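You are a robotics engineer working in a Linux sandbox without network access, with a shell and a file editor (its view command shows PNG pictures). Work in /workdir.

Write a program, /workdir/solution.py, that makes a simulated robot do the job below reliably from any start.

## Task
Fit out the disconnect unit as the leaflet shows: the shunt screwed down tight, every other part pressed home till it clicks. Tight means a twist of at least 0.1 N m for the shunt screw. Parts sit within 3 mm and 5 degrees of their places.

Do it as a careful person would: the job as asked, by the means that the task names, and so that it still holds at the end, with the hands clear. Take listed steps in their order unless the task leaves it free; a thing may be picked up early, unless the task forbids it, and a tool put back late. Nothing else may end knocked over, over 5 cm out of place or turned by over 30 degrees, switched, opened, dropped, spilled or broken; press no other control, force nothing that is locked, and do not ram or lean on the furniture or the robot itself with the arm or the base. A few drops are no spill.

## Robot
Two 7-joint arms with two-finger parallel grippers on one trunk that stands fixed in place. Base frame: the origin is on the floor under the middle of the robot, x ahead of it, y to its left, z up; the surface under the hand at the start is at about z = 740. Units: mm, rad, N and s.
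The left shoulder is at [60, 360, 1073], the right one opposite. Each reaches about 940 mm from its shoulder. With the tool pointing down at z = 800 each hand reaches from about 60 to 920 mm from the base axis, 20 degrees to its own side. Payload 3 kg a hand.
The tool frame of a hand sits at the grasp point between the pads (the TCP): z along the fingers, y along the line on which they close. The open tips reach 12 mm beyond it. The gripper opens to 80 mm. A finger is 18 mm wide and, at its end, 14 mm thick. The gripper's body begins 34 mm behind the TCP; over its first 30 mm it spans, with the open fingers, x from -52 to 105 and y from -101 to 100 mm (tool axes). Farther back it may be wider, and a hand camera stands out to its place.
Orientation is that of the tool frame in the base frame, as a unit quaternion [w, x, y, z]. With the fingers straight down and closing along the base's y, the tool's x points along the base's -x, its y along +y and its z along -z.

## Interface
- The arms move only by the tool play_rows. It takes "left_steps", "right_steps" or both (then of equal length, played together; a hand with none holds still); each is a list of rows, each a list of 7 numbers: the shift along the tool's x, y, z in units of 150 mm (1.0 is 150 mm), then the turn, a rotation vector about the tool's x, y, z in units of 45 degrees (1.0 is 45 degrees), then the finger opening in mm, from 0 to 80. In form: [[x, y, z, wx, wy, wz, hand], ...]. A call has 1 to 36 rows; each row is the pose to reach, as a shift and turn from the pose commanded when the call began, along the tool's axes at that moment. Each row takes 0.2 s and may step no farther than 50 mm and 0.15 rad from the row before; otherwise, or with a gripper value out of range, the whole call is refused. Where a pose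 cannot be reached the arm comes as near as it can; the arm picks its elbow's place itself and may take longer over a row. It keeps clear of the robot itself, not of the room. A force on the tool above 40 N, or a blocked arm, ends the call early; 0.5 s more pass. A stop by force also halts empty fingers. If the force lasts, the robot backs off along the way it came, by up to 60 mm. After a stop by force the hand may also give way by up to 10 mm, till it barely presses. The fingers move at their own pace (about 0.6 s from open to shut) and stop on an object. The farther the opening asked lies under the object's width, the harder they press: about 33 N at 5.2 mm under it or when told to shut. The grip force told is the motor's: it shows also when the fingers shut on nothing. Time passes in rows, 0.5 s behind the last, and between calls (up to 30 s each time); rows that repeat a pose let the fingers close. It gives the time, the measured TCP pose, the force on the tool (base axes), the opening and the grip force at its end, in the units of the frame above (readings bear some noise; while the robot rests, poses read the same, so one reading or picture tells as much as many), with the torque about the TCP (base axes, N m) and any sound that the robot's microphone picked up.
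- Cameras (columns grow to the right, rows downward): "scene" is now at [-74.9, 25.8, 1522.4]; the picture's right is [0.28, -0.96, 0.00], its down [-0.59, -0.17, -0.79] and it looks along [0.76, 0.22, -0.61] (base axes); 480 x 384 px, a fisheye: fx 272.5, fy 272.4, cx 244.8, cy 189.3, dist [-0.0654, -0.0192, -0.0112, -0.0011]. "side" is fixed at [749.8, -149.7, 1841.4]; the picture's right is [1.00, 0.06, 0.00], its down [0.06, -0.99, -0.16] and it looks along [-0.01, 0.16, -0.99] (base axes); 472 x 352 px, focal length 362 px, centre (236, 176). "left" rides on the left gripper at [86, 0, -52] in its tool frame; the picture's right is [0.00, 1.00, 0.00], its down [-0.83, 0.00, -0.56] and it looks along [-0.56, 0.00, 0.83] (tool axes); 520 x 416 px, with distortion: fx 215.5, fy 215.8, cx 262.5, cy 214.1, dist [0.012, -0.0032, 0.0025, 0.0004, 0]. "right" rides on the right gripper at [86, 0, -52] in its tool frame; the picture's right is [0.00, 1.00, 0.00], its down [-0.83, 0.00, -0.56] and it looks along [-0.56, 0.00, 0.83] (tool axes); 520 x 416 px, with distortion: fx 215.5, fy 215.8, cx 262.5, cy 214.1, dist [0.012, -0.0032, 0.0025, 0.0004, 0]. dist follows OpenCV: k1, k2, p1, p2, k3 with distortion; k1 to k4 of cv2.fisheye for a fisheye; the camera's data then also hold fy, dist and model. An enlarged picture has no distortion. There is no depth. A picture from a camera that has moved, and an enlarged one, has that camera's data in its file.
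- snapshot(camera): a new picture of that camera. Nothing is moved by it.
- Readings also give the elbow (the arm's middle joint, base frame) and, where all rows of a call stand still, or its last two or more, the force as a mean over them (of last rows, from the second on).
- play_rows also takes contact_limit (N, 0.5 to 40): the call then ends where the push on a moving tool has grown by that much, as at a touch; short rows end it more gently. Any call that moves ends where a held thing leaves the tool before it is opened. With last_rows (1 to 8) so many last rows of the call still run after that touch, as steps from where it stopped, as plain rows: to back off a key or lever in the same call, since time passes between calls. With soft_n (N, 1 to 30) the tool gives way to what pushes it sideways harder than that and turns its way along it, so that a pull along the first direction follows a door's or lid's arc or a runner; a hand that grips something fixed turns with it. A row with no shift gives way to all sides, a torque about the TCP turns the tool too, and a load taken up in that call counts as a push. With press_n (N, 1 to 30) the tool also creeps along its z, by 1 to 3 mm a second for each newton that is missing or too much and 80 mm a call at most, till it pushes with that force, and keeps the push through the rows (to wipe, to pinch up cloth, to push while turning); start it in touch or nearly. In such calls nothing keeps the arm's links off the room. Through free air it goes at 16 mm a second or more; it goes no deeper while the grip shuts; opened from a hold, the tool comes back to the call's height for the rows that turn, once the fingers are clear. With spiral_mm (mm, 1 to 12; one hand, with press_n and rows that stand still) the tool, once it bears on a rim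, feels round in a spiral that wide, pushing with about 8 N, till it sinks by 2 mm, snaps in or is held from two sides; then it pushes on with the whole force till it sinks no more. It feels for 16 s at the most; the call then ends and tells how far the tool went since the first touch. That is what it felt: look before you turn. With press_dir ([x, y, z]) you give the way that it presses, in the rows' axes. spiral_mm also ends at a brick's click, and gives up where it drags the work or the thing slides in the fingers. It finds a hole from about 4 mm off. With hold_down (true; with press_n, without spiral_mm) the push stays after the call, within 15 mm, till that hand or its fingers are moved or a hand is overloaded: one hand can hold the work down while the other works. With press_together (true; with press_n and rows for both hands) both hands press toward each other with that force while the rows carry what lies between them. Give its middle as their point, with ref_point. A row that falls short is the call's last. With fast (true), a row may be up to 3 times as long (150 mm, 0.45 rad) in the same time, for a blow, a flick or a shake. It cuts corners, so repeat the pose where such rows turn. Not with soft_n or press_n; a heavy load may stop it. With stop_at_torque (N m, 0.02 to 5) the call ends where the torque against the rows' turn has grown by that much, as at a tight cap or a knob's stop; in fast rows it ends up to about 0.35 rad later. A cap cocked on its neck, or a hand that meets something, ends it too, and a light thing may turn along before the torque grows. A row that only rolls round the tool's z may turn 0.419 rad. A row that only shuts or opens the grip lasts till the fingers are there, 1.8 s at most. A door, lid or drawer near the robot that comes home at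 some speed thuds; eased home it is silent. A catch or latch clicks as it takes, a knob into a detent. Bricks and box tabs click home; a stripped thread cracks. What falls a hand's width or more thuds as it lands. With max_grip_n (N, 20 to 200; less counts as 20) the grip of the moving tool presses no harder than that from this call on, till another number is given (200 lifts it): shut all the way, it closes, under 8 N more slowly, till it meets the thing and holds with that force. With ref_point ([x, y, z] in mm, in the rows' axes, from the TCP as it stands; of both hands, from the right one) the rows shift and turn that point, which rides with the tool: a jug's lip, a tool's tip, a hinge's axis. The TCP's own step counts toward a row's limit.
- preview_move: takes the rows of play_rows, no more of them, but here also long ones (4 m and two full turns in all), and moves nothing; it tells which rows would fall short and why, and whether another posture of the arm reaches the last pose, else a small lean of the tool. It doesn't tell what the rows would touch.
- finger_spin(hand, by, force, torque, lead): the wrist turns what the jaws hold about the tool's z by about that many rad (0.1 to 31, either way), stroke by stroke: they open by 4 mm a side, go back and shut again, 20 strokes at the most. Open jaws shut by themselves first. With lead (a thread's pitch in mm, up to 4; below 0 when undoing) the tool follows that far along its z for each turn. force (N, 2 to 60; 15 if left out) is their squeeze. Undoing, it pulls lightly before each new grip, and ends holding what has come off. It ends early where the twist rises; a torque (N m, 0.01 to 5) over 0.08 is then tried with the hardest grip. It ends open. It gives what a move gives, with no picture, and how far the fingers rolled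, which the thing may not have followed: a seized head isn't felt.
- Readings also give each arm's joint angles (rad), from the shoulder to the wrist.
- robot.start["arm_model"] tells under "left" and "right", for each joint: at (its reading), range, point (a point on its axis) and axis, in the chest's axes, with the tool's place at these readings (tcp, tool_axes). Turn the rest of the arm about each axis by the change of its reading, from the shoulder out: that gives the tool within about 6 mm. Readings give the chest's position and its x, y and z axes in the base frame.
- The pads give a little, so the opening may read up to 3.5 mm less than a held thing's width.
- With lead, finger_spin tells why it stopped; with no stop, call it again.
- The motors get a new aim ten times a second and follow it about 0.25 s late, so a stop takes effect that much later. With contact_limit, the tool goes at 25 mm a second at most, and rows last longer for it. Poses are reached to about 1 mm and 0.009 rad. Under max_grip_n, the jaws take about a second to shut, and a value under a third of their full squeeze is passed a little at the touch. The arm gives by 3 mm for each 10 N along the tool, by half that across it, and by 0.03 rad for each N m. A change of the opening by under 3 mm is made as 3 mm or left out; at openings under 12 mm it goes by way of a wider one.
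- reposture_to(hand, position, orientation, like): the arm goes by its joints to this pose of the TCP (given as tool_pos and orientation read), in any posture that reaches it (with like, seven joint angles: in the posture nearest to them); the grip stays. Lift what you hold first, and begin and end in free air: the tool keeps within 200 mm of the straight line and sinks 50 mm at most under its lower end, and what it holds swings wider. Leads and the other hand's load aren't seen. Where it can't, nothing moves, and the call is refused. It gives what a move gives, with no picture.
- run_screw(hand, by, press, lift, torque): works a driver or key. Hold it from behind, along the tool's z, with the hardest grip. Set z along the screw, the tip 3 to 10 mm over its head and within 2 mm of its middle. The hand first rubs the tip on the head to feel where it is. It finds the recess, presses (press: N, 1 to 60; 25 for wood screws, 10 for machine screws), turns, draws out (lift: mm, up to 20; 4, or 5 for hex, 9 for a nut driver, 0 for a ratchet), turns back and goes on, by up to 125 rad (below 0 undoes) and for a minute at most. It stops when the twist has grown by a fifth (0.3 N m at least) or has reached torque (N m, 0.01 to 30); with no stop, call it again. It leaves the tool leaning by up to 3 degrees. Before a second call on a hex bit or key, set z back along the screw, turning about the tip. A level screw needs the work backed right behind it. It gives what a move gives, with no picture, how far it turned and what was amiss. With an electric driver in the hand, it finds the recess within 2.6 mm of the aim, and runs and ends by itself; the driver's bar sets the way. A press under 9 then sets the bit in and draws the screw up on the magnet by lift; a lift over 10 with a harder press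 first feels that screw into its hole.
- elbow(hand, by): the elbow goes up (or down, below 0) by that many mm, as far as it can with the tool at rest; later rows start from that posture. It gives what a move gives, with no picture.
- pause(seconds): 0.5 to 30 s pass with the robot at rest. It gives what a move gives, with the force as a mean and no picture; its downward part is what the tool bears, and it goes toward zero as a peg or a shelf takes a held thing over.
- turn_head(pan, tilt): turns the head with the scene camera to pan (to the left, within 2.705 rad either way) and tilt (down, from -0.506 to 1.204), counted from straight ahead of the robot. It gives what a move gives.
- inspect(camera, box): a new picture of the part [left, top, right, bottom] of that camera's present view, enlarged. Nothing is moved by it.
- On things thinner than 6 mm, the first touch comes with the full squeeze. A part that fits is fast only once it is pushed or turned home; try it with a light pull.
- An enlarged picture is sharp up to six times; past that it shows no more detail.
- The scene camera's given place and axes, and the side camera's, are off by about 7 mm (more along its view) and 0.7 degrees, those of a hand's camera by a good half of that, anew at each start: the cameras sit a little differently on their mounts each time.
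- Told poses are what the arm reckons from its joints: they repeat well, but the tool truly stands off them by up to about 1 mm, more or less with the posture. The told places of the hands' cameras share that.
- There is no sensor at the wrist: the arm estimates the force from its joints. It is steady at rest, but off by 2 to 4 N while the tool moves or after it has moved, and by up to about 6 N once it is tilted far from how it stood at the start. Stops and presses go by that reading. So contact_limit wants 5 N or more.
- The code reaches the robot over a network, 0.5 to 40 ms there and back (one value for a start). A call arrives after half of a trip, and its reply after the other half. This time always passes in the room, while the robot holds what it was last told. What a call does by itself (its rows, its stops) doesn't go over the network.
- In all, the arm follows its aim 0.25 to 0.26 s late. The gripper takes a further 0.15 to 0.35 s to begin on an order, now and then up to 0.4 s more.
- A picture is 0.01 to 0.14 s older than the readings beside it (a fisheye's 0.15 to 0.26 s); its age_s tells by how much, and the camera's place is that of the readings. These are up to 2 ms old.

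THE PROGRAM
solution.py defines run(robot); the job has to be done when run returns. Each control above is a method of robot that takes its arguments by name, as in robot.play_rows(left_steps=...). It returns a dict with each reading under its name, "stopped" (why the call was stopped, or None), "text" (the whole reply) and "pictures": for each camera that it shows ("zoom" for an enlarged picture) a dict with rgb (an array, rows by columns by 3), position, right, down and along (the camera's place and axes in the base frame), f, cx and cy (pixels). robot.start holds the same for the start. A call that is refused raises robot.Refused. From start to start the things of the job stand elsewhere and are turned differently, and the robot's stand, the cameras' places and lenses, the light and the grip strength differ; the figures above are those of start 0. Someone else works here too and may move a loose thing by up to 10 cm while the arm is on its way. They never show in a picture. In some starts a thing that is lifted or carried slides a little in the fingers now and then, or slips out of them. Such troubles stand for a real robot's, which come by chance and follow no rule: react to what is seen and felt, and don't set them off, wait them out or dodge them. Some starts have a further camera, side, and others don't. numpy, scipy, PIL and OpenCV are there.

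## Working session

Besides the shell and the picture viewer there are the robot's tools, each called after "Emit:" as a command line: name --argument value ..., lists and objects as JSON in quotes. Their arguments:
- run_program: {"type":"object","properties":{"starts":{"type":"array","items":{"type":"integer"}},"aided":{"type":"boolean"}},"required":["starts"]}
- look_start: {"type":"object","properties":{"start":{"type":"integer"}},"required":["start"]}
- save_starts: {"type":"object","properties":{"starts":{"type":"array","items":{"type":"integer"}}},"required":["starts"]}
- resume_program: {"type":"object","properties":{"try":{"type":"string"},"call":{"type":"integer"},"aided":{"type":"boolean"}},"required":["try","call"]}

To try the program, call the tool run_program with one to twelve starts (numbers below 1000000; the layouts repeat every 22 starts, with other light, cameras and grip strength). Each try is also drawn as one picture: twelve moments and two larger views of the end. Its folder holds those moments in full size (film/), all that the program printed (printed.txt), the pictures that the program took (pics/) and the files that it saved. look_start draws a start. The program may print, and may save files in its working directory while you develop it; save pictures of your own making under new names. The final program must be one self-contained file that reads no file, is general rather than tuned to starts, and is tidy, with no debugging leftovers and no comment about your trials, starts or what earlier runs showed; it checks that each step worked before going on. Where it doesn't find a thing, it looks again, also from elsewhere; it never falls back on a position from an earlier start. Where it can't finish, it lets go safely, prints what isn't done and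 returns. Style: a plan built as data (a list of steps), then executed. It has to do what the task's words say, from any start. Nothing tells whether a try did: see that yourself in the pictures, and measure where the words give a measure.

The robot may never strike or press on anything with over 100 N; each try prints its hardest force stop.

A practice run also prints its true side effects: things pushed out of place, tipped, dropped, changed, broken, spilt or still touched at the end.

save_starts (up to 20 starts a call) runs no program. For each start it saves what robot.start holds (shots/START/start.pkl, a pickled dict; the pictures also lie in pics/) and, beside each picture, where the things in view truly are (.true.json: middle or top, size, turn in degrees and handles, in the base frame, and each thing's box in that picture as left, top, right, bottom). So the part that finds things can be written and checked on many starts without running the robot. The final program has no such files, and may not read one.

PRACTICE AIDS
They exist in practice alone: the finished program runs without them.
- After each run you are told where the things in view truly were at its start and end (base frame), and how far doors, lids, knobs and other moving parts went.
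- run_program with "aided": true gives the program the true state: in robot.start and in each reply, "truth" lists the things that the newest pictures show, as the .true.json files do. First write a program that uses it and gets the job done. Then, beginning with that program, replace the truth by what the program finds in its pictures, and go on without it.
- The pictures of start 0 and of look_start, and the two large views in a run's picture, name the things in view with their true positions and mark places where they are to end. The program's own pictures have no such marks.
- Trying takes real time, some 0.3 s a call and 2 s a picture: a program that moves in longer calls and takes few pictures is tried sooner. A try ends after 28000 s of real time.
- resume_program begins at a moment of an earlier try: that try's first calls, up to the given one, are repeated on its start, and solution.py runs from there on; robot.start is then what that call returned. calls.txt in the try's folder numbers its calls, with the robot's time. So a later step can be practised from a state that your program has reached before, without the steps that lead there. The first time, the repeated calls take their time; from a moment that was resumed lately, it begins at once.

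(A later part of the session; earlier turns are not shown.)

Emit:
run_program --starts '[236,237,238,239,240,241,242,243,244,245,246,247]'

```text
start 236: the program ran to its end; ended at 787 s after 451 calls; force stops 0; side effects: none; picture: runs/046_start236/film.png
truly, at the start (base frame, mm): copper shunt middle [798.0, -258.0, 750.0], turned -89.0 degrees; shunt screw middle [650.0, -226.0, 762.0], turned -57.0 degrees; shunt screw middle [666.0, -252.0, 762.0], turned -57.0 degrees; cartridge fuse middle [617.0, -174.0, 771.0], turned -57.0 degrees; precharge resistor middle [646.0, 47.0, 761.0], turned -110.0 degrees; precharge relay middle [709.0, 222.0, 765.0], turned -110.0 degrees; heater relay middle [692.0, 175.0, 765.0], turned -110.0 degrees; large blade fuse middle [676.0, 130.0, 763.0], turned -110.0 degrees; large blade fuse middle [664.0, 98.0, 763.0], turned -110.0 degrees; clear cover middle [892.0, 270.0, 776.0], turned -80.0 degrees; service plug middle [692.0, -290.0, 771.0], turned -57.0 degrees; relay holder middle [676.0, 130.0, 749.0], turned -110.0 degrees; electric cross screwdriver middle [868.0, -403.0, 899.0], turned -110.0 degrees; fuse holder middle [650.0, -226.0, 755.0], turned -57.0 degrees; way bar (green end pushed in: it drives in; red: o middle [863.0, -402.0, 848.0], slid to 5.0 (shut -5.0, open 5.0)
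truly, at the end (base frame, mm): copper shunt middle [733.0, -55.0, 797.0], turned -90.0 degrees; shunt screw middle [733.0, -29.0, 791.0], turned 154.0 degrees; shunt screw middle [733.0, -81.0, 791.0], turned -158.0 degrees; cartridge fuse middle [770.0, -60.0, 793.0], turned -90.0 degrees; precharge resistor middle [807.0, -75.0, 790.0], turned 90.0 degrees; precharge relay middle [800.0, 38.0, 796.0], turned -90.0 degrees; heater relay middle [800.0, -8.0, 797.0], turned -90.0 degrees; large blade fuse middle [742.0, 42.0, 793.0], turned -90.0 degrees; large blade fuse middle [742.0, 12.0, 793.0], turned -90.0 degrees; clear cover middle [770.0, -50.0, 806.0], turned -90.0 degrees; service plug middle [769.0, -134.0, 826.0], turned 90.0 degrees; electric cross screwdriver middle [868.0, -402.0, 899.0], turned -110.0 degrees; way bar (green end pushed in: it drives in; red: o middle [863.0, -401.0, 848.0], slid to 5.0 (shut -5.0, open 5.0); electric cross screwdriver shaft middle [868.0, -403.0, 795.0], turned to -3864.2 degrees (shut 0.0, open 360.0); tool block middle [869.0, -404.0, 775.0], turned -110.0 degrees; fuse holder middle [650.0, -226.0, 755.0], turned -57.0 degrees
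truly, parts that move: way bar (green end pushed in: it drives in; red: o slides from -5 (shut) to 5 (open) mm: 5 at the start, 5 to 5 on the way, 5 at the end; electric cross screwdriver shaft turns from 0 (shut) to 360 (open) degrees: -0 at the start, -3864.2 to -0 on the way, -3864.2 at the end
press the cover home: the cover is not seen between the jaws
The unit is fitted out.

start 237: the program ran to its end; ended at 979 s after 561 calls; force stops 0; side effects: none; picture: runs/046_start237/film.png
truly, at the start (base frame, mm): copper shunt middle [895.0, -136.0, 750.0], turned -105.0 degrees; shunt screw middle [660.0, -351.0, 762.0], turned -117.0 degrees; shunt screw middle [647.0, -378.0, 762.0], turned -117.0 degrees; cartridge fuse middle [689.0, -296.0, 771.0], turned -117.0 degrees; precharge resistor middle [682.0, 179.0, 761.0], turned -79.0 degrees; precharge relay middle [647.0, 362.0, 765.0], turned -79.0 degrees; heater relay middle [656.0, 313.0, 765.0], turned -79.0 degrees; large blade fuse middle [665.0, 266.0, 763.0], turned -79.0 degrees; large blade fuse middle [672.0, 232.0, 763.0], turned -79.0 degrees; clear cover middle [836.0, 276.0, 776.0], turned -84.0 degrees; service plug middle [626.0, -419.0, 771.0], turned -117.0 degrees; relay holder middle [665.0, 266.0, 749.0], turned -79.0 degrees; fuse holder middle [660.0, -351.0, 755.0], turned -117.0 degrees; electric cross screwdriver middle [898.0, -388.0, 899.0], turned -104.0 degrees; way bar (green end pushed in: it drives in; red: o middle [894.0, -387.0, 848.0], slid to 5.0 (shut -5.0, open 5.0)
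truly, at the end (base frame, mm): copper shunt middle [733.0, -55.0, 797.0], turned -90.0 degrees; shunt screw middle [733.0, -81.0, 791.0], turned 170.0 degrees; cartridge fuse middle [770.0, -60.0, 793.0], turned -90.0 degrees; precharge resistor middle [807.0, -75.0, 790.0], turned 90.0 degrees; precharge relay middle [800.0, 38.0, 796.0], turned -90.0 degrees; heater relay middle [800.0, -8.0, 796.0], turned -90.0 degrees; large blade fuse middle [742.0, 42.0, 793.0], turned -90.0 degrees; large blade fuse middle [742.0, 12.0, 793.0], turned -90.0 degrees; clear cover middle [770.0, -50.0, 806.0], turned -90.0 degrees; service plug middle [769.0, -134.0, 827.0], turned -90.0 degrees; electric cross screwdriver middle [900.0, -389.0, 899.0], turned -104.0 degrees; way bar (green end pushed in: it drives in; red: o middle [895.0, -387.0, 849.0], slid to 5.0 (shut -5.0, open 5.0); electric cross screwdriver shaft middle [899.0, -388.0, 795.0], turned to -3857.9 degrees (shut 0.0, open 360.0); fuse holder middle [662.0, -350.0, 755.0], turned -117.0 degrees; tool block middle [899.0, -388.0, 775.0], turned -104.0 degrees; relay holder middle [665.0, 266.0, 749.0], turned -79.0 degrees
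truly, parts that move: way bar (green end pushed in: it drives in; red: o slides from -5 (shut) to 5 (open) mm: 5 at the start, 5 to 5 on the way, 5 at the end; electric cross screwdriver shaft turns from 0 (shut) to 360 (open) degrees: -0 at the start, -3857.9 to -0 on the way, -3857.9 at the end
press the resistor home: the left arm was stopped: stopped in row 5 (left hand): the held thing left the tool; the commanded pose is now the measured one
The unit is fitted out.

start 238: the program ran to its end; ended at 752 s after 443 calls; force stops 0; side effects: none; picture: runs/046_start238/film.png
truly, at the start (base frame, mm): copper shunt middle [886.0, -199.0, 750.0], turned -106.0 degrees; shunt screw middle [645.0, -311.0, 762.0], turned -94.0 degrees; shunt screw middle [642.0, -341.0, 762.0], turned -94.0 degrees; cartridge fuse middle [650.0, -250.0, 771.0], turned -94.0 degrees; precharge resistor middle [652.0, 80.0, 761.0], turned -107.0 degrees; precharge relay middle [707.0, 257.0, 765.0], turned -107.0 degrees; heater relay middle [692.0, 210.0, 765.0], turned -107.0 degrees; large blade fuse middle [678.0, 164.0, 763.0], turned -107.0 degrees; large blade fuse middle [668.0, 131.0, 763.0], turned -107.0 degrees; clear cover middle [853.0, 294.0, 776.0], turned -87.0 degrees; service plug middle [639.0, -387.0, 771.0], turned -94.0 degrees; fuse holder middle [645.0, -311.0, 755.0], turned -94.0 degrees; relay holder middle [678.0, 164.0, 749.0], turned -107.0 degrees; electric cross screwdriver middle [963.0, -377.0, 899.0], turned -73.0 degrees; way bar (green end pushed in: it drives in; red: o middle [959.0, -378.0, 848.0], slid to 5.0 (shut -5.0, open 5.0)
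truly, at the end (base frame, mm): copper shunt middle [733.0, -55.0, 797.0], turned -90.0 degrees; shunt screw middle [733.0, -81.0, 791.0], turned -120.0 degrees; shunt screw middle [733.0, -29.0, 791.0], turned -166.0 degrees; cartridge fuse middle [770.0, -60.0, 794.0], turned -90.0 degrees; precharge resistor middle [807.0, -75.0, 790.0], turned 90.0 degrees; precharge relay middle [800.0, 38.0, 796.0], turned -90.0 degrees; heater relay middle [800.0, -8.0, 796.0], turned -90.0 degrees; large blade fuse middle [742.0, 42.0, 793.0], turned -90.0 degrees; large blade fuse middle [742.0, 12.0, 793.0], turned -90.0 degrees; clear cover middle [770.0, -50.0, 806.0], turned -90.0 degrees; service plug middle [769.0, -134.0, 826.0], turned -90.0 degrees; electric cross screwdriver middle [965.0, -378.0, 899.0], turned -73.0 degrees; way bar (green end pushed in: it drives in; red: o middle [960.0, -379.0, 848.0], slid to 5.0 (shut -5.0, open 5.0); fuse holder middle [645.0, -311.0, 755.0], turned -94.0 degrees; electric cross screwdriver shaft middle [964.0, -377.0, 795.0], turned to -3862.9 degrees (shut 0.0, open 360.0); tool block middle [964.0, -377.0, 775.0], turned -73.0 degrees
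truly, parts that move: way bar (green end pushed in: it drives in; red: o slides from -5 (shut) to 5 (open) mm: 5 at the start, 5 to 5 on the way, 5 at the end; electric cross screwdriver shaft turns from 0 (shut) to 360 (open) degrees: -0 at the start, -3862.9 to -0 on the way, -3862.9 at the end
press the cartridge fuse home: the cartridge fuse has not clicked home
The unit is fitted out.

start 239: the program ran to its end; ended at 674 s after 397 calls; force stops 0; side effects: none; picture: runs/046_start239/film.png
truly, at the start (base frame, mm): copper shunt middle [776.0, -255.0, 750.0], turned -93.0 degrees; shunt screw middle [635.0, -204.0, 762.0], turned -85.0 degrees; shunt screw middle [638.0, -233.0, 762.0], turned -85.0 degrees; cartridge fuse middle [631.0, -142.0, 771.0], turned -85.0 degrees; precharge resistor middle [658.0, 128.0, 761.0], turned -109.0 degrees; precharge relay middle [719.0, 304.0, 765.0], turned -109.0 degrees; heater relay middle [702.0, 256.0, 765.0], turned -109.0 degrees; large blade fuse middle [687.0, 211.0, 763.0], turned -109.0 degrees; large blade fuse middle [676.0, 179.0, 763.0], turned -109.0 degrees; clear cover middle [887.0, 295.0, 776.0], turned -121.0 degrees; service plug middle [642.0, -279.0, 771.0], turned -85.0 degrees; relay holder middle [687.0, 211.0, 749.0], turned -109.0 degrees; fuse holder middle [635.0, -204.0, 755.0], turned -85.0 degrees; electric cross screwdriver middle [853.0, -372.0, 899.0], turned -95.0 degrees; way bar (green end pushed in: it drives in; red: o middle [848.0, -371.0, 848.0], slid to 5.0 (shut -5.0, open 5.0)
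truly, at the end (base frame, mm): copper shunt middle [733.0, -55.0, 797.0], turned 90.0 degrees; shunt screw middle [733.0, -29.0, 791.0], turned 157.0 degrees; shunt screw middle [733.0, -81.0, 791.0], turned -153.0 degrees; cartridge fuse middle [770.0, -60.0, 793.0], turned -90.0 degrees; precharge resistor middle [807.0, -75.0, 790.0], turned -90.0 degrees; precharge relay middle [800.0, 38.0, 796.0], turned -90.0 degrees; heater relay middle [800.0, -8.0, 797.0], turned -90.0 degrees; large blade fuse middle [742.0, 42.0, 793.0], turned -90.0 degrees; large blade fuse middle [742.0, 12.0, 793.0], turned -90.0 degrees; clear cover middle [770.0, -50.0, 806.0], turned -90.0 degrees; service plug middle [769.0, -134.0, 826.0], turned -90.0 degrees; electric cross screwdriver middle [850.0, -372.0, 899.0], turned -95.0 degrees; way bar (green end pushed in: it drives in; red: o middle [847.0, -371.0, 848.0], slid to 5.0 (shut -5.0, open 5.0); electric cross screwdriver shaft middle [853.0, -372.0, 795.0], turned to -3937.8 degrees (shut 0.0, open 360.0); tool block middle [854.0, -372.0, 775.0], turned -95.0 degrees; relay holder middle [687.0, 211.0, 749.0], turned -109.0 degrees
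truly, parts that move: way bar (green end pushed in: it drives in; red: o slides from -5 (shut) to 5 (open) mm: 5 at the start, 5 to 5 on the way, 5 at the end; electric cross screwdriver shaft turns from 0 (shut) to 360 (open) degrees: -0 at the start, -3937.8 to -0 on the way, -3937.8 at the end
The unit is fitted out.

start 240: the program ran to its end; ended at 701 s after 411 calls; force stops 0; side effects: none; picture: runs/046_start240/film.png
truly, at the start (base frame, mm): copper shunt middle [853.0, -299.0, 750.0], turned -94.0 degrees; cartridge fuse middle [730.0, -262.0, 771.0], turned -103.0 degrees; precharge resistor middle [645.0, 142.0, 761.0], turned -125.0 degrees; precharge relay middle [752.0, 295.0, 765.0], turned -125.0 degrees; heater relay middle [723.0, 254.0, 765.0], turned -125.0 degrees; large blade fuse middle [695.0, 214.0, 763.0], turned -125.0 degrees; large blade fuse middle [676.0, 187.0, 763.0], turned -125.0 degrees; clear cover middle [898.0, 288.0, 776.0], turned -81.0 degrees; service plug middle [698.0, -396.0, 771.0], turned -103.0 degrees; relay holder middle [695.0, 214.0, 749.0], turned -125.0 degrees; fuse holder middle [715.0, -322.0, 755.0], turned -103.0 degrees; electric cross screwdriver middle [865.0, -426.0, 899.0], turned -89.0 degrees
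truly, at the end (base frame, mm): copper shunt middle [733.0, -55.0, 797.0], turned -90.0 degrees; shunt screw middle [733.0, -81.0, 791.0], turned -159.0 degrees; cartridge fuse middle [770.0, -60.0, 793.0], turned -90.0 degrees; precharge resistor middle [807.0, -76.0, 790.0], turned -90.0 degrees; precharge relay middle [800.0, 38.0, 796.0], turned -90.0 degrees; heater relay middle [800.0, -8.0, 796.0], turned -90.0 degrees; large blade fuse middle [742.0, 42.0, 793.0], turned 90.0 degrees; large blade fuse middle [742.0, 12.0, 793.0], turned 90.0 degrees; clear cover middle [770.0, -50.0, 806.0], turned -90.0 degrees; service plug middle [769.0, -134.0, 826.0], turned -90.0 degrees; electric cross screwdriver middle [863.0, -426.0, 899.0], turned -89.0 degrees; way bar (green end pushed in: it drives in; red: o middle [859.0, -426.0, 848.0], slid to 5.0 (shut -5.0, open 5.0); electric cross screwdriver shaft middle [865.0, -426.0, 795.0], turned to -3871.4 degrees (shut 0.0, open 360.0); tool block middle [866.0, -426.0, 775.0], turned -89.0 degrees; fuse holder middle [715.0, -322.0, 755.0], turned -103.0 degrees; relay holder middle [695.0, 215.0, 749.0], turned -125.0 degrees
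truly, parts that move: way bar (green end pushed in: it drives in; red: o slides from -5 (shut) to 5 (open) mm: 5 at the start, 5 to 5 on the way, 5 at the end; electric cross screwdriver shaft turns from 0 (shut) to 360 (open) degrees: -0 at the start, -3871.4 to -0 on the way, -3871.4 at the end
The unit is fitted out.

start 241: the program ran to its end; ended at 694 s after 398 calls; force stops 0; side effects: none; picture: runs/046_start241/film.png
truly, at the start (base frame, mm): copper shunt middle [833.0, -245.0, 750.0], turned -67.0 degrees; shunt screw middle [741.0, -328.0, 762.0], turned -102.0 degrees; shunt screw middle [735.0, -357.0, 762.0], turned -102.0 degrees; cartridge fuse middle [754.0, -267.0, 771.0], turned -102.0 degrees; precharge resistor middle [667.0, 148.0, 761.0], turned -103.0 degrees; precharge relay middle [708.0, 330.0, 765.0], turned -103.0 degrees; heater relay middle [697.0, 281.0, 765.0], turned -103.0 degrees; large blade fuse middle [687.0, 234.0, 763.0], turned -103.0 degrees; large blade fuse middle [679.0, 201.0, 763.0], turned -103.0 degrees; clear cover middle [848.0, 241.0, 776.0], turned -81.0 degrees; service plug middle [725.0, -402.0, 771.0], turned -102.0 degrees; electric cross screwdriver middle [847.0, -393.0, 899.0], turned -89.0 degrees; way bar (green end pushed in: it drives in; red: o middle [842.0, -393.0, 848.0], slid to 5.0 (shut -5.0, open 5.0); fuse holder middle [741.0, -328.0, 755.0], turned -102.0 degrees; relay holder middle [687.0, 234.0, 749.0], turned -103.0 degrees; electric cross screwdriver shaft middle [847.0, -393.0, 795.0], turned to -0.0 degrees (shut 0.0, open 360.0)
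truly, at the end (base frame, mm): copper shunt middle [733.0, -55.0, 797.0], turned -90.0 degrees; shunt screw middle [733.0, -29.0, 791.0], turned -38.0 degrees; shunt screw middle [733.0, -81.0, 791.0], turned -45.0 degrees; cartridge fuse middle [770.0, -60.0, 793.0], turned -90.0 degrees; precharge resistor middle [807.0, -76.0, 790.0], turned -90.0 degrees; precharge relay middle [800.0, 38.0, 796.0], turned -90.0 degrees; heater relay middle [800.0, -8.0, 797.0], turned -90.0 degrees; large blade fuse middle [742.0, 42.0, 793.0], turned -90.0 degrees; large blade fuse middle [742.0, 12.0, 793.0], turned -90.0 degrees; clear cover middle [770.0, -50.0, 806.0], turned -90.0 degrees; service plug middle [769.0, -134.0, 827.0], turned 90.0 degrees; electric cross screwdriver middle [847.0, -391.0, 899.0], turned -89.0 degrees; way bar (green end pushed in: it drives in; red: o middle [842.0, -392.0, 848.0], slid to 5.0 (shut -5.0, open 5.0); electric cross screwdriver shaft middle [847.0, -393.0, 795.0], turned to -3847.8 degrees (shut 0.0, open 360.0); tool block middle [848.0, -393.0, 775.0], turned -89.0 degrees; fuse holder middle [741.0, -328.0, 755.0], turned -102.0 degrees
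truly, parts that move: way bar (green end pushed in: it drives in; red: o slides from -5 (shut) to 5 (open) mm: 5 at the start, 5 to 5 on the way, 5 at the end; electric cross screwdriver shaft turns from 0 (shut) to 360 (open) degrees: -0 at the start, -3847.8 to -0 on the way, -3847.8 at the end
The unit is fitted out.

start 242: the program ran to its end; ended at 727 s after 459 calls; force stops 0; side effects: none; picture: runs/046_start242/film.png
truly, at the start (base frame, mm): copper shunt middle [782.0, -309.0, 750.0], turned -106.0 degrees; shunt screw middle [658.0, -283.0, 762.0], turned -65.0 degrees; shunt screw middle [671.0, -310.0, 762.0], turned -65.0 degrees; cartridge fuse middle [633.0, -226.0, 771.0], turned -65.0 degrees; precharge resistor middle [695.0, 172.0, 761.0], turned -92.0 degrees; precharge relay middle [702.0, 357.0, 765.0], turned -92.0 degrees; heater relay middle [700.0, 307.0, 765.0], turned -92.0 degrees; large blade fuse middle [698.0, 259.0, 763.0], turned -92.0 degrees; large blade fuse middle [697.0, 226.0, 763.0], turned -92.0 degrees; clear cover middle [848.0, 282.0, 776.0], turned -99.0 degrees; service plug middle [691.0, -351.0, 771.0], turned -65.0 degrees; relay holder middle [698.0, 259.0, 749.0], turned -92.0 degrees; fuse holder middle [658.0, -283.0, 755.0], turned -65.0 degrees
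truly, at the end (base frame, mm): copper shunt middle [733.0, -55.0, 797.0], turned -90.0 degrees; shunt screw middle [733.0, -81.0, 791.0], turned -170.0 degrees; cartridge fuse middle [770.0, -60.0, 793.0], turned -90.0 degrees; precharge resistor middle [807.0, -75.0, 790.0], turned -90.0 degrees; precharge relay middle [800.0, 38.0, 796.0], turned -90.0 degrees; heater relay middle [800.0, -8.0, 796.0], turned -90.0 degrees; large blade fuse middle [742.0, 42.0, 793.0], turned -90.0 degrees; large blade fuse middle [742.0, 12.0, 793.0], turned -90.0 degrees; clear cover middle [770.0, -50.0, 806.0], turned -90.0 degrees; service plug middle [769.0, -134.0, 826.0], turned 90.0 degrees; electric cross screwdriver middle [848.0, -435.0, 899.0], turned -97.0 degrees; way bar (green end pushed in: it drives in; red: o middle [844.0, -434.0, 848.0], slid to 5.0 (shut -5.0, open 5.0); tool block middle [850.0, -435.0, 775.0], turned -97.0 degrees; fuse holder middle [659.0, -282.0, 755.0], turned -65.0 degrees; relay holder middle [698.0, 259.0, 749.0], turned -92.0 degrees
truly, parts that move: way bar (green end pushed in: it drives in; red: o slides from -5 (shut) to 5 (open) mm: 5 at the start, 5 to 5 on the way, 5 at the end; electric cross screwdriver shaft turns from 0 (shut) to 360 (open) degrees: -0 at the start, -3844.2 to -0 on the way, -3844.2 at the end
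The unit is fitted out.

start 243: the program ran to its end; ended at 704 s after 416 calls; force stops 0; side effects: none; picture: runs/046_start243/film.png
truly, at the start (base frame, mm): copper shunt middle [848.0, -210.0, 750.0], turned -114.0 degrees; shunt screw middle [673.0, -240.0, 762.0], turned -70.0 degrees; shunt screw middle [683.0, -268.0, 762.0], turned -70.0 degrees; cartridge fuse middle [653.0, -181.0, 771.0], turned -70.0 degrees; precharge resistor middle [655.0, 104.0, 761.0], turned -90.0 degrees; precharge relay middle [654.0, 290.0, 765.0], turned -90.0 degrees; heater relay middle [655.0, 240.0, 765.0], turned -90.0 degrees; large blade fuse middle [655.0, 192.0, 763.0], turned -90.0 degrees; large blade fuse middle [655.0, 158.0, 763.0], turned -90.0 degrees; clear cover middle [858.0, 217.0, 776.0], turned -93.0 degrees; service plug middle [699.0, -311.0, 771.0], turned -70.0 degrees; relay holder middle [655.0, 192.0, 749.0], turned -90.0 degrees; fuse holder middle [673.0, -240.0, 755.0], turned -70.0 degrees
truly, at the end (base frame, mm): copper shunt middle [733.0, -56.0, 797.0], turned -90.0 degrees; shunt screw middle [733.0, -81.0, 791.0], turned 11.0 degrees; shunt screw middle [733.0, -29.0, 791.0], turned -157.0 degrees; cartridge fuse middle [770.0, -60.0, 793.0], turned -90.0 degrees; precharge resistor middle [807.0, -76.0, 790.0], turned 90.0 degrees; precharge relay middle [800.0, 38.0, 796.0], turned -90.0 degrees; heater relay middle [800.0, -8.0, 797.0], turned -90.0 degrees; large blade fuse middle [742.0, 42.0, 793.0], turned -90.0 degrees; large blade fuse middle [742.0, 12.0, 793.0], turned -90.0 degrees; clear cover middle [770.0, -50.0, 806.0], turned -90.0 degrees; service plug middle [769.0, -134.0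, 826.0], turned -90.0 degrees; electric cross screwdriver middle [941.0, -365.0, 899.0], turned -54.0 degrees; way bar (green end pushed in: it drives in; red: o middle [938.0, -368.0, 848.0], slid to 5.0 (shut -5.0, open 5.0); electric cross screwdriver shaft middle [944.0, -365.0, 795.0], turned to -3889.8 degrees (shut 0.0, open 360.0); tool block middle [945.0, -365.0, 775.0], turned -54.0 degrees; fuse holder middle [674.0, -239.0, 755.0], turned -70.0 degrees
truly, parts that move: way bar (green end pushed in: it drives in; red: o slides from -5 (shut) to 5 (open) mm: 5 at the start, 5 to 5 on the way, 5 at the end; electric cross screwdriver shaft turns from 0 (shut) to 360 (open) degrees: -0 at the start, -3889.8 to -0 on the way, -3889.8 at the end
The unit is fitted out.

start 244: the program ran to its end; ended at 686 s after 413 calls; force stops 0; side effects: none; picture: runs/046_start244/film.png
truly, at the start (base frame, mm): copper shunt middle [886.0, -204.0, 750.0], turned -103.0 degrees; shunt screw middle [643.0, -297.0, 762.0], turned -74.0 degrees; shunt screw middle [651.0, -326.0, 762.0], turned -74.0 degrees; cartridge fuse middle [626.0, -237.0, 771.0], turned -74.0 degrees; precharge resistor middle [700.0, 171.0, 761.0], turned -74.0 degrees; precharge relay middle [650.0, 350.0, 765.0], turned -74.0 degrees; heater relay middle [663.0, 302.0, 765.0], turned -74.0 degrees; large blade fuse middle [676.0, 255.0, 763.0], turned -74.0 degrees; large blade fuse middle [685.0, 223.0, 763.0], turned -74.0 degrees; clear cover middle [832.0, 270.0, 776.0], turned -91.0 degrees; service plug middle [664.0, -370.0, 771.0], turned -74.0 degrees; relay holder middle [676.0, 255.0, 749.0], turned -74.0 degrees; fuse holder middle [643.0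, -297.0, 755.0], turned -74.0 degrees; electric cross screwdriver middle [851.0, -426.0, 899.0], turned -84.0 degrees
truly, at the end (base frame, mm): copper shunt middle [733.0, -55.0, 797.0], turned -90.0 degrees; shunt screw middle [733.0, -81.0, 791.0], turned -162.0 degrees; cartridge fuse middle [770.0, -60.0, 793.0], turned -90.0 degrees; precharge resistor middle [807.0, -75.0, 790.0], turned -90.0 degrees; precharge relay middle [800.0, 38.0, 796.0], turned -90.0 degrees; heater relay middle [800.0, -8.0, 796.0], turned -90.0 degrees; large blade fuse middle [742.0, 42.0, 793.0], turned -90.0 degrees; large blade fuse middle [742.0, 12.0, 793.0], turned -90.0 degrees; clear cover middle [770.0, -50.0, 806.0], turned -90.0 degrees; service plug middle [769.0, -134.0, 827.0], turned -90.0 degrees; electric cross screwdriver middle [849.0, -426.0, 899.0], turned -84.0 degrees; way bar (green end pushed in: it drives in; red: o middle [845.0, -427.0, 848.0], slid to 5.0 (shut -5.0, open 5.0); electric cross screwdriver shaft middle [851.0, -426.0, 795.0], turned to -3885.7 degrees (shut 0.0, open 360.0); tool block middle [851.0, -426.0, 775.0], turned -84.0 degrees; fuse holder middle [643.0, -297.0, 755.0], turned -74.0 degrees; relay holder middle [676.0, 255.0, 749.0], turned -75.0 degrees
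truly, parts that move: way bar (green end pushed in: it drives in; red: o slides from -5 (shut) to 5 (open) mm: 5 at the start, 5 to 5 on the way, 5 at the end; electric cross screwdriver shaft turns from 0 (shut) to 360 (open) degrees: -0 at the start, -3885.7 to -0 on the way, -3885.7 at the end
The unit is fitted out.

start 245: the program ran to its end; ended at 761 s after 472 calls; force stops 0; side effects: none; picture: runs/046_start245/film.png
truly, at the start (base frame, mm): copper shunt middle [902.0, -275.0, 750.0], turned -111.0 degrees; shunt screw middle [748.0, -362.0, 762.0], turned -92.0 degrees; shunt screw middle [747.0, -392.0, 762.0], turned -92.0 degrees; cartridge fuse middle [751.0, -300.0, 771.0], turned -92.0 degrees; precharge resistor middle [693.0, 200.0, 761.0], turned -65.0 degrees; precharge relay middle [616.0, 369.0, 765.0], turned -65.0 degrees; heater relay middle [637.0, 324.0, 765.0], turned -65.0 degrees; large blade fuse middle [657.0, 280.0, 763.0], turned -65.0 degrees; large blade fuse middle [671.0, 249.0, 763.0], turned -65.0 degrees; clear cover middle [888.0, 248.0, 776.0], turned -88.0 degrees; service plug middle [745.0, -438.0, 771.0], turned -92.0 degrees; relay holder middle [657.0, 280.0, 749.0], turned -65.0 degrees; fuse holder middle [748.0, -362.0, 755.0], turned -92.0 degrees; electric cross screwdriver middle [859.0, -423.0, 899.0], turned -54.0 degrees
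truly, at the end (base frame, mm): copper shunt middle [733.0, -55.0, 797.0], turned -90.0 degrees; shunt screw middle [733.0, -81.0, 791.0], turned 168.0 degrees; cartridge fuse middle [770.0, -60.0, 793.0], turned -90.0 degrees; precharge resistor middle [807.0, -75.0, 790.0], turned -90.0 degrees; precharge relay middle [800.0, 38.0, 796.0], turned -90.0 degrees; heater relay middle [800.0, -8.0, 796.0], turned -90.0 degrees; large blade fuse middle [742.0, 42.0, 793.0], turned -90.0 degrees; large blade fuse middle [742.0, 12.0, 793.0], turned -90.0 degrees; clear cover middle [770.0, -50.0, 806.0], turned -90.0 degrees; service plug middle [769.0, -134.0, 826.0], turned 90.0 degrees; electric cross screwdriver middle [862.0, -420.0, 899.0], turned -54.0 degrees; way bar (green end pushed in: it drives in; red: o middle [857.0, -424.0, 849.0], slid to 5.0 (shut -5.0, open 5.0); tool block middle [861.0, -421.0, 775.0], turned -54.0 degrees; fuse holder middle [749.0, -363.0, 755.0], turned -92.0 degrees; relay holder middle [657.0, 279.0, 749.0], turned -65.0 degrees
truly, parts that move: electric cross screwdriver shaft turns from 0 (shut) to 360 (open) degrees: -0 at the start, -3817.6 to -0 on the way, -3817.6 at the end; way bar (green end pushed in: it drives in; red: o slides from -5 (shut) to 5 (open) mm: 5 at the start, 5 to 5 on the way, 5 at the end
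stand the first screw in the shunt: the screw 1 does not sink into its place
The unit is fitted out.

start 246: the program ran to its end; ended at 706 s after 432 calls; force stops 0; side effects: none; picture: runs/046_start246/film.png
truly, at the start (base frame, mm): copper shunt middle [887.0, -227.0, 750.0], turned -101.0 degrees; shunt screw middle [767.0, -332.0, 762.0], turned -86.0 degrees; cartridge fuse middle [763.0, -270.0, 771.0], turned -86.0 degrees; precharge resistor middle [688.0, 152.0, 761.0], turned -94.0 degrees; precharge relay middle [701.0, 337.0, 765.0], turned -94.0 degrees; heater relay middle [698.0, 287.0, 765.0], turned -94.0 degrees; large blade fuse middle [694.0, 240.0, 763.0], turned -94.0 degrees; large blade fuse middle [692.0, 206.0, 763.0], turned -94.0 degrees; clear cover middle [851.0, 300.0, 776.0], turned -88.0 degrees; service plug middle [772.0, -408.0, 771.0], turned -86.0 degrees; relay holder middle [694.0, 240.0, 749.0], turned -94.0 degrees; fuse holder middle [767.0, -332.0, 755.0], turned -86.0 degrees
truly, at the end (base frame, mm): copper shunt middle [733.0, -55.0, 797.0], turned -90.0 degrees; shunt screw middle [733.0, -29.0, 791.0], turned 157.0 degrees; shunt screw middle [733.0, -81.0, 791.0], turned 156.0 degrees; cartridge fuse middle [770.0, -60.0, 793.0], turned -90.0 degrees; precharge resistor middle [807.0, -75.0, 790.0], turned -90.0 degrees; precharge relay middle [800.0, 38.0, 796.0], turned -90.0 degrees; heater relay middle [800.0, -8.0, 796.0], turned -90.0 degrees; large blade fuse middle [742.0, 42.0, 793.0], turned -90.0 degrees; large blade fuse middle [742.0, 12.0, 793.0], turned -90.0 degrees; clear cover middle [770.0, -50.0, 806.0], turned -90.0 degrees; service plug middle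 [769.0, -134.0, 826.0], turned -90.0 degrees; electric cross screwdriver middle [915.0, -337.0, 899.0], turned -92.0 degrees; way bar (green end pushed in: it drives in; red: o middle [909.0, -337.0, 849.0], slid to 5.0 (shut -5.0, open 5.0); fuse holder middle [768.0, -332.0, 755.0], turned -87.0 degrees; electric cross screwdriver shaft middle [913.0, -336.0, 795.0], turned to -3841.6 degrees (shut 0.0, open 360.0); tool block middle [912.0, -336.0, 775.0], turned -91.0 degrees
truly, parts that move: way bar (green end pushed in: it drives in; red: o slides from -5 (shut) to 5 (open) mm: 5 at the start, 5 to 5 on the way, 5 at the end; electric cross screwdriver shaft turns from 0 (shut) to 360 (open) degrees: -0 at the start, -3841.6 to -0 on the way, -3841.6 at the end
The unit is fitted out.

start 247: the program ran to its end; ended at 677 s after 395 calls; force stops 0; side effects: none; picture: runs/046_start247/film.png
truly, at the start (base frame, mm): copper shunt middle [808.0, -282.0, 750.0], turned -95.0 degrees; shunt screw middle [676.0, -355.0, 762.0], turned -99.0 degrees; shunt screw middle [671.0, -385.0, 762.0], turned -99.0 degrees; cartridge fuse middle [687.0, -294.0, 771.0], turned -99.0 degrees; precharge resistor middle [637.0, 184.0, 761.0], turned -93.0 degrees; precharge relay middle [646.0, 370.0, 765.0], turned -93.0 degrees; heater relay middle [644.0, 320.0, 765.0], turned -93.0 degrees; large blade fuse middle [641.0, 272.0, 763.0], turned -93.0 degrees; large blade fuse middle [640.0, 238.0, 763.0], turned -93.0 degrees; clear cover middle [794.0, 302.0, 776.0], turned -77.0 degrees; service plug middle [664.0, -430.0, 771.0], turned -99.0 degrees; relay holder middle [641.0, 272.0, 749.0], turned -93.0 degrees; fuse holder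 middle [676.0, -355.0, 755.0], turned -99.0 degrees; electric cross screwdriver middle [957.0, -360.0, 899.0], turned -91.0 degrees; way bar (green end pushed in: it drives in; red: o middle [952.0, -360.0, 848.0], slid to 5.0 (shut -5.0, open 5.0); electric cross screwdriver shaft middle [958.0, -360.0, 795.0], turned to -0.0 degrees (shut 0.0, open 360.0)
truly, at the end (base frame, mm): copper shunt middle [733.0, -55.0, 797.0], turned 90.0 degrees; shunt screw middle [733.0, -81.0, 791.0], turned 161.0 degrees; cartridge fuse middle [770.0, -60.0, 793.0], turned -90.0 degrees; precharge resistor middle [807.0, -75.0, 790.0], turned -90.0 degrees; precharge relay middle [800.0, 38.0, 796.0], turned -90.0 degrees; heater relay middle [800.0, -8.0, 796.0], turned -91.0 degrees; large blade fuse middle [742.0, 42.0, 793.0], turned -90.0 degrees; large blade fuse middle [742.0, 12.0, 793.0], turned -90.0 degrees; clear cover middle [770.0, -50.0, 806.0], turned -90.0 degrees; service plug middle [769.0, -134.0, 826.0], turned -90.0 degrees; electric cross screwdriver middle [957.0, -361.0, 899.0], turned -90.0 degrees; way bar (green end pushed in: it drives in; red: o middle [952.0, -361.0, 848.0], slid to 5.0 (shut -5.0, open 5.0); fuse holder middle [676.0, -355.0, 755.0], turned -99.0 degrees; electric cross screwdriver shaft middle [958.0, -360.0, 795.0], turned to -3868.9 degrees (shut 0.0, open 360.0); relay holder middle [641.0, 272.0, 749.0], turned -93.0 degrees; tool block middle [958.0, -360.0, 775.0], turned -91.0 degrees
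truly, parts that move: way bar (green end pushed in: it drives in; red: o slides from -5 (shut) to 5 (open) mm: 5 at the start, 5 to 5 on the way, 5 at the end; electric cross screwdriver shaft turns from 0 (shut) to 360 (open) degrees: -0 at the start, -3868.9 to -0 on the way, -3868.9 at the end
The unit is fitted out.
```

```bash
cd /workdir; ls runs/046_start238 | head; tail -3 runs/046_start238/calls.txt; cat src/5a_steps.py
```

```text
calls.txt
film
film.png
pics
printed.txt
solution.py
441 748.3 s play_rows
442 749.0 s play_rows
443 752.4 s play_rows
# ---------------------------------------------------------------- picking and placing

# Where a seat is felt for, along the pads and across them.
HOPS = [(0, 0), (1.3, 0), (-1.3, 0), (0, 1.1), (0, -1.1), (2.6, 0), (-2.6, 0)]


def squared(kind, hold):
    """A hold, with the thing turned flat to the pads and midway between them."""
    side = hold[:3, :2] @ hold[1, :2] if kind.symmetry == 1 else hold[:3, abs(hold[1, :2]).argmax()]
    side = side * np.sign(side[1]) / norm(side)
    flat = turn(*np.degrees(np.cross(side, (0, 1, 0))) / np.sinc(np.arccos(min(side[1], 1)) / np.pi)) @ hold
    return shift(y=-flat[1, 3]) @ flat


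def slid_by(before, after):
    """The shift and turn, about the middle of the pads, that lead from one hold to another."""
    return difference(shift(z=PAD_DEPTH), after @ inv(before) @ shift(z=PAD_DEPTH))


def fit_in_jaws(sight, kind, hold):
    """How a thing sits between the jaws in a picture, and the share of it that is seen so; it last sat as hold says."""
    tool = sight.picture.tool
    pads = tool @ shift(z=PAD_DEPTH)
    settled, slid, free = ([slip, 0.5, slip, kind.wobble, pitch, 0.4] for slip, pitch in ((0.4, 3), (2, 4), (6, 15)))
    cocked = [3, 1, 3, 6, 8, 6]
    fits = [fit_pose([sight], tool @ hold, settled, (1.2, 0.7, 0.5), about=pads),
            fit_pose([sight], tool @ hold, slid, about=pads)]

    def merit(fitted):
        moved = slid_by(hold, inv(tool) @ fitted[0])
        doubt = 0.04 * np.tanh(norm(moved[:3])) + norm(moved[:3]) / 100 + norm(moved[3:]) / 200
        ways = [way for way in np.cross(pads[:3, 1], fitted[0][:3, :3].T) if norm(way) > 0.6]
        return (fitted[1] + share_across(sight, fitted[0], ways)) / 2 - doubt

    if max(map(merit, fits)) < 0.88:
        starts = [tool @ hold]
        if norm(slid_by(hold, squared(kind, hold))) > 3:
            starts.append(tool @ squared(kind, hold))
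            fits += [fit_pose([sight], pads @ turn(z=twist) @ inv(pads) @ starts[0], cocked, about=pads)
                     for twist in range(-24, 25, 6)]
        fits += [fit_pose([sight], guess, slid, (2, 1.2, 0.7, 0.5), about=pads)
                 for start in starts for guess in slides(sight, start, pads)]
    if max(map(merit, fits)) < 0.65:
        fits += [fit_pose([sight], pose, cocked, about=pads) for pose, _ in sorted(fits, key=merit)[-3:]]
    pose, share = best = max(fits, key=merit)
    finer = fit_pose([sight], pose, free, (1, 0.7, 0.5, 0.4, 0.3, 0.3), about=pads)
    if finer[1] > share - 0.02 and (best is not fits[0] or distance(finer[0], pose) > 1.6):
        pose, share = finer
    return inv(tool) @ pose, share


def look_in_hand(bench, arm, stay=False):
    """Sees how the held thing sits between the jaws now; in doubt, once more with nothing but bench behind it."""
    name, kind = arm.held, kind_of(arm.held)
    for plain in (False,) if stay or kind.bulky else (True,) if kind.shiny else (False, True):
        if plain:
            bench.travel(arm, bench.plain_view(arm))
        arm.check_hold()
        sight = bench.sight(bench.close_look(arm, name, arm.pose @ arm.hold, 12), name)
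        hold, share = fit_in_jaws(sight, kind, arm.hold)
        moved = slid_by(arm.hold, hold)
        log("in hand", name, moved, round(share, 2), keep=(sight, arm.pose @ hold))  # DEV
        if share > 0.7 and norm(moved[:3]) < 1.5 and norm(moved[3:]) < 4:
            break
    if share < 0.5:
        raise Trouble(f"the {name} is not seen between the jaws")
    arm.hold = hold


def plan_grasp(bench, name, wanted, places):
    """An arm and a grasp that take the thing to the first of the places that it can, or else to the other hand."""
    pose, kind = bench.locate(name), kind_of(name)
    arms = bench.by_side(kind.side)
    plans = [(arm, grasps_of, [bench.leaving(arm, name, place)]) for place in places for arm in arms]
    if name in bench.fallen:
        plans += [(arm, pinches_of, [passing(name, wanted(bench.other(arm)))]) for arm in arms]
    if upright(pose):
        plans += [(arm, grasps_of, []) for arm in arms]
    for arm, ways, sequel in plans:
        if grasp := choose(name, ways(name), bench.taking(arm, name, pose), *sequel):
            return arm, grasp
    return None, None


def touches(name, pose):
    """Poses of the shut fingers at which their lowest edge lies on top of the thing."""
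    boxes = boxes_of(kind_of(name).solids)
    for part in (0, 0.8, -0.8):
        under = carry(pose, (part * boxes[:, 1, 0].max(), 0, kind_of(name).spot[2]))
        eye = under + (0, 0, 300)
        top = eye - (0, 0, 300 * ray_entries(carry(inv(pose), eye), carry(inv(pose), [under]), boxes).min())
        for yaw, tilt, lean in itertools.product(range(0, 360, 15), range(-60, 61, 6), (0, 12, -12, 24, -24)):
            attitude = pointing(yaw, tilt) @ turn(x=lean)
            yield shift(*top) @ attitude @ shift(*FINGER_END * np.sign(attitude[2, :3].round(3)))


def drag(bench, name):
    """The shut fingers press on a thing that lies on the bare bench and slide it to where a grip fits."""
    kind, pose = kind_of(name), bench.poses[name]
    arm, others, boxes = bench.use(bench.by_nearness(pose)[0].side), bench.columns(but=name), boxes_of(kind.solids)

    def awkwardness(tool, way=(0, 0)):
        return bench.awkwardness(arm, shift(*way, 1) @ tool, 0, others + [(shift(*way) @ pose, boxes)])

    def ease(way):
        ways = grasps_of(name) if upright(pose) else pinches_of(name)
        return cost_of(choose(name, ways, bench.taking(arm, name, shift(*way) @ pose))) + norm(way) / 40

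    bare = carry(pose, corners_of(kind.solids))[:, 2].min() < BENCH_TOP + 4
    tools = sorted((tool for tool in touches(name, pose) if bare and awkwardness(tool) < np.inf), key=awkwardness)
    ways = [carry(turn(z=angle), (length, 0, 0))[:2] for length in (30, 50, 90, 130) for angle in range(0, 360, 20)]
    ways = [way for way in ways if tools and on_bench([pose[:2, 3] + way - (60, 0), pose[:2, 3] + way]).all() and all(
        clearance(carry(shift(*way * part) @ pose, surface_points(boxes, 8)), others[1:]) > 8 * part for part in np.arange(1, 6) / 5)]
    for _, way in sorted((ease(way), tuple(way)) for way in ways):
        for tool in tools:
            if all(awkwardness(tool, np.multiply(way, part)) < np.inf for part in np.arange(1, 6) / 5):
                arm.jaws = 0.0
                bench.travel(arm, raised(tool, HOVER))
                if bench.look_again(arm, name) and distance(pose, bench.poses[name]) < 8:
                    arm.move(raised(bench.poses[name] @ inv(pose) @ tool, 20))
                    arm.feel_to(raised(arm.aim, -23), 6)
                    log("drag", six(tool), way, awkwardness(tool))  # DEV
                    arm.press(8, way=way)
                    arm.press(2)
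                    arm.move(raised(arm.aim, HOVER))
                    bench.forget(name)
                return
    bench.forget(name)
    raise Trouble(f"no hand can get at the {name}")


def lift(bench, arm, name, grasp):
    """Takes the thing by this grasp and lifts it, unless it has moved, is hemmed in or is caught. Returns whether it did."""
    bench.use(arm.side)
    pose, arm.jaws = bench.poses[name], min(grasp.width + TAKE_GAP, 80.0)
    bench.travel(arm, raised(pose @ inv(grasp.hold), HOVER))
    if not bench.look_again(arm, name):
        bench.balked.append(pose @ inv(grasp.hold))
        return False
    seen = bench.poses[name]
    log("seen", name, difference(pose, seen), "tool", six(seen @ inv(grasp.hold)), grasp.width)  # DEV
    if distance(pose, seen) > 6 or norm(difference(pose, seen)[3:]) > 5:
        return False
    tool = seen @ inv(grasp.hold)
    arm.move(raised(tool, 25))
    bench.balked.append(tool)
    if not arm.feel_to(tool, 10):
        if distance(arm.pose, tool) > 2:
            arm.move(raised(arm.aim, HOVER))
            return False
        arm.play([raised(arm.aim, 1)])
    bench.handled[name] = bench.poses.pop(name)
    arm.held, arm.hold = name, inv(arm.pose) @ bench.handled[name]
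    arm.set_jaws(0)
    if not arm.feel_to(raised(tool, kind_of(name).sunk + 3), 12 if name in bench.fallen else 30, 5):
        let_go(bench, arm, arm.pose @ arm.hold)
        bench.forget(name)
        return False
    arm.move(raised(arm.aim, 30))
    arm.check_hold()
    bench.balked.pop()
    return True


def bring_out(bench, name):
    """Where no proper grip fits, the thing is pinched anyhow and set down in the open, or else dragged there."""
    pose = bench.poses[name]
    pinches = list(rough_pinches(name, pose)) if name in bench.fallen else []
    for arm in bench.by_nearness(pose):
        there = bench.taking(arm, name, pose)
        for grasp in by_cost(grasp._replace(cost=grasp.cost + there(grasp)) for grasp in pinches)[:1]:
            log("rough", name, arm.side, six(pose @ inv(grasp.hold)), round(grasp.width, 1), round(grasp.cost, 1))  # DEV
            if lift(bench, arm, name, grasp):
                set_down(bench, arm)
                bench.forget(name)
            return
    drag(bench, name)


def pick(bench, name, wanted, places=()):
    """Takes the thing in a way that suits one of the places, or that leads on to a wanted grasp. Returns the arm."""
    for _ in range(6):
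        arm, grasp = plan_grasp(bench, name, wanted, places)
        if not grasp:
            bring_out(bench, name)
        elif lift(bench, arm, name, grasp):
            return arm
    raise Trouble(f"the {name} could not be picked up")


def measure_unit(bench, arm):
    """The unit's pose as this arm reckons it in its present posture."""
    sight, spread = bench.sight(arm.look(), "unit"), [1.5, 1.5, 0.7, 0.05, 0.05, 0.3]
    for reaches in ((2, 1.2, 0.7, 0.5), (4, 3, 2, 1.2, 0.7, 0.5)):
        pose, share = fit_pose([sight], bench.poses["unit"], spread, reaches)
        if share > 0.58:
            break
    log("unit", difference(bench.poses["unit"], pose), round(share, 2), keep=(sight, pose))  # DEV
    if share < 0.45:
        raise Trouble("the unit is not seen where it was")
    return pose


def place_for(bench, arm, places):
    """The first of the places to which the arm can bring what it holds, turned as suits it best; None if there is none."""
    for place in places:
        if twin := choose(arm.held, [Grasp(arm.hold, arm.opening, 0)], bench.taking(arm, arm.held, place, LEAVE_GAP)):
            return place @ inv(twin.hold) @ arm.hold
    return None


def hover_over(bench, arm, place, height):
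    """Carries the held thing to this height over a place, and sees again how it sits between the jaws."""
    over = raised(place @ inv(arm.hold), height)
    bench.travel(arm, over)
    look_in_hand(bench, arm)
    bench.travel(arm, over)


def bring(bench, arm, seat):
    """Brings the held thing to just over a seat on the unit. Returns the seat as this arm reckons it."""
    clear = kind_of(arm.held).foot + kind_of(arm.held).skirt
    hover_over(bench, arm, seat, clear + 25)
    seat = measure_unit(bench, arm) @ inv(bench.poses["unit"]) @ seat
    arm.settle(raised(seat @ inv(arm.hold), clear + 4))
    return seat


def lower(arm, seat):
    """Lowers the held thing till it touches. Returns how high over the seat it is then."""
    arm.feel_to(raised(arm.aim, -height_over(arm, seat) - 5), 6, 2.5)
    arm.check_hold()
    log("lowered", (arm.pose @ arm.hold - seat)[:3, 3], arm.force)  # DEV
    return height_over(arm, seat)


def height_over(arm, seat):
    return (arm.pose @ arm.hold - seat)[2, 3]


def landings(arm, seat):
    """Lowers the held thing onto its seat, and then again and again a little aside. Yields its height each time."""
    for hop in HOPS:
        if any(hop):
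            aside = carry(turn(z=heading(arm.aim)), (*hop, height_over(arm, seat) + 2.5))
            arm.settle(shift(*aside) @ seat @ inv(arm.hold))
        yield lower(arm, seat)


def sink(arm, seat, depth):
    """Lowers the held thing into a loose seat of this depth. Where it lands on the rim, it hops round till it goes in."""
    for height in landings(arm, seat):
        while height > 1.5 and lower(arm, seat) < height - 2:
            height = height_over(arm, seat)
        if height_over(arm, seat) < min(depth / 2, 4):
            return
    raise Trouble(f"the {arm.held} does not sink into its place")


def let_go(bench, arm, pose):
    name, arm.held, clear = arm.held, None, raised(arm.aim, HOVER)
    arm.set_jaws(arm.opening + LEAVE_GAP + 1)
    bench.note(name, pose)
    bench.handled[name] = pose
    arm.play(arm.between(arm.aim, raised(clear, 20 - HOVER), 10))
    arm.move(clear)


def set_down(bench, arm):
    """Sets the held thing down by feel on a free part of the bench, upright if the hand can be turned so."""
    name, places = arm.held, list(bench.free_places(arm, arm.held))
    place = place_for(bench, arm, places)
    if place is None:
        place = shift(*places[0][:3, 3] + (0, 0, 30)) @ pointing(-120 * arm.sign, 0) @ arm.hold
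    bench.travel(arm, raised(place @ inv(arm.hold), 30))
    arm.feel_to(raised(arm.aim, -90), 6)
    let_go(bench, arm, place)
    if not upright(place) or not kind_of(name).steady:
        bench.forget(name)


def put_aside(bench, arm, rests=()):
    """Sets the held thing down at one of these rests, or on its stand, or on the bench. Returns whether it can."""
    name, kind = arm.held, kind_of(arm.held)
    if (place := place_for(bench, arm, rests)) is not None:
        place = bring(bench, arm, place)
        lower(arm, place)
        let_go(bench, arm, place)
    elif name in bench.stands and (place := place_for(bench, arm, bench.stands[name][:1])) is not None:
        hover_over(bench, arm, place, kind.sunk + 20)
        arm.settle(raised(place @ inv(arm.hold), kind.sunk + 2))
        sink(arm, place, 4)
        let_go(bench, arm, place)
    elif kind.steady and place_for(bench, arm, bench.free_places(arm, name)) is not None:
        set_down(bench, arm)
    return not arm.held


def fetch(bench, name, seat):
    """Gets the thing to just over its seat on the unit. Returns the arm and the seat as it reckons it."""
    places = [bench.poses["unit"] @ place for place in (seat, *kind_of(name).rests)]
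    wanted = functools.cache(lambda arm: bench.suited(arm, name, places, grasps_of(name)[::3]))
    for _ in range(5):
        arm = bench.holder(name) or pick(bench, name, wanted, places)
        look_in_hand(bench, arm)
        place = place_for(bench, arm, places[:1])
        if place is not None:
            return arm, bring(bench, arm, place)
        if not put_aside(bench, arm, places[1:]) and not pass_on(bench, arm, wanted):
            set_down(bench, arm)
    raise Trouble(f"no way to hold the {name} suits its place")


def lay_in(bench, name, seat, depth):
    """Lowers a thing into a seat of this depth, where it lies loose."""
    arm, place = fetch(bench, name, seat)
    sink(arm, place, depth)
    let_go(bench, arm, bench.poses["unit"] @ seat)


def press_home(bench, name, seat):
    """Presses a thing into its seat till it clicks; hard only once it is off the rim."""
    arm, place = fetch(bench, name, seat)
    arm.clicked, barely = False, max(1.0, float(arm.force[2]) + 2)
    for _ in landings(arm, place):
        arm.press(12, 3)
        log("pressed", name, 12, {}, (arm.pose @ arm.hold - place)[:3, 3], arm.force, arm.clicked)  # DEV
        if height_over(arm, place) < max(9, kind_of(name).foot - 1.5):
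            break
        arm.press(barely, 2)
    else:
        raise Trouble(f"the {name} does not enter its seat")
    for force, options in ((24, {}), (30, {}), (30, {"spiral_mm": 2.5})):
        if not arm.clicked:
            arm.press(force, 3, **options)
            log("pressed", name, force, options, (arm.pose @ arm.hold - place)[:3, 3], arm.force, arm.clicked)  # DEV
    arm.press(barely, 2)
    if not arm.clicked or height_over(arm, place) > 3.5:
        raise Trouble(f"the {name} has not clicked home")
    let_go(bench, arm, bench.poses["unit"] @ seat)
    if not arm.clicked:
        raise Trouble(f"the {name} has popped out again")
```

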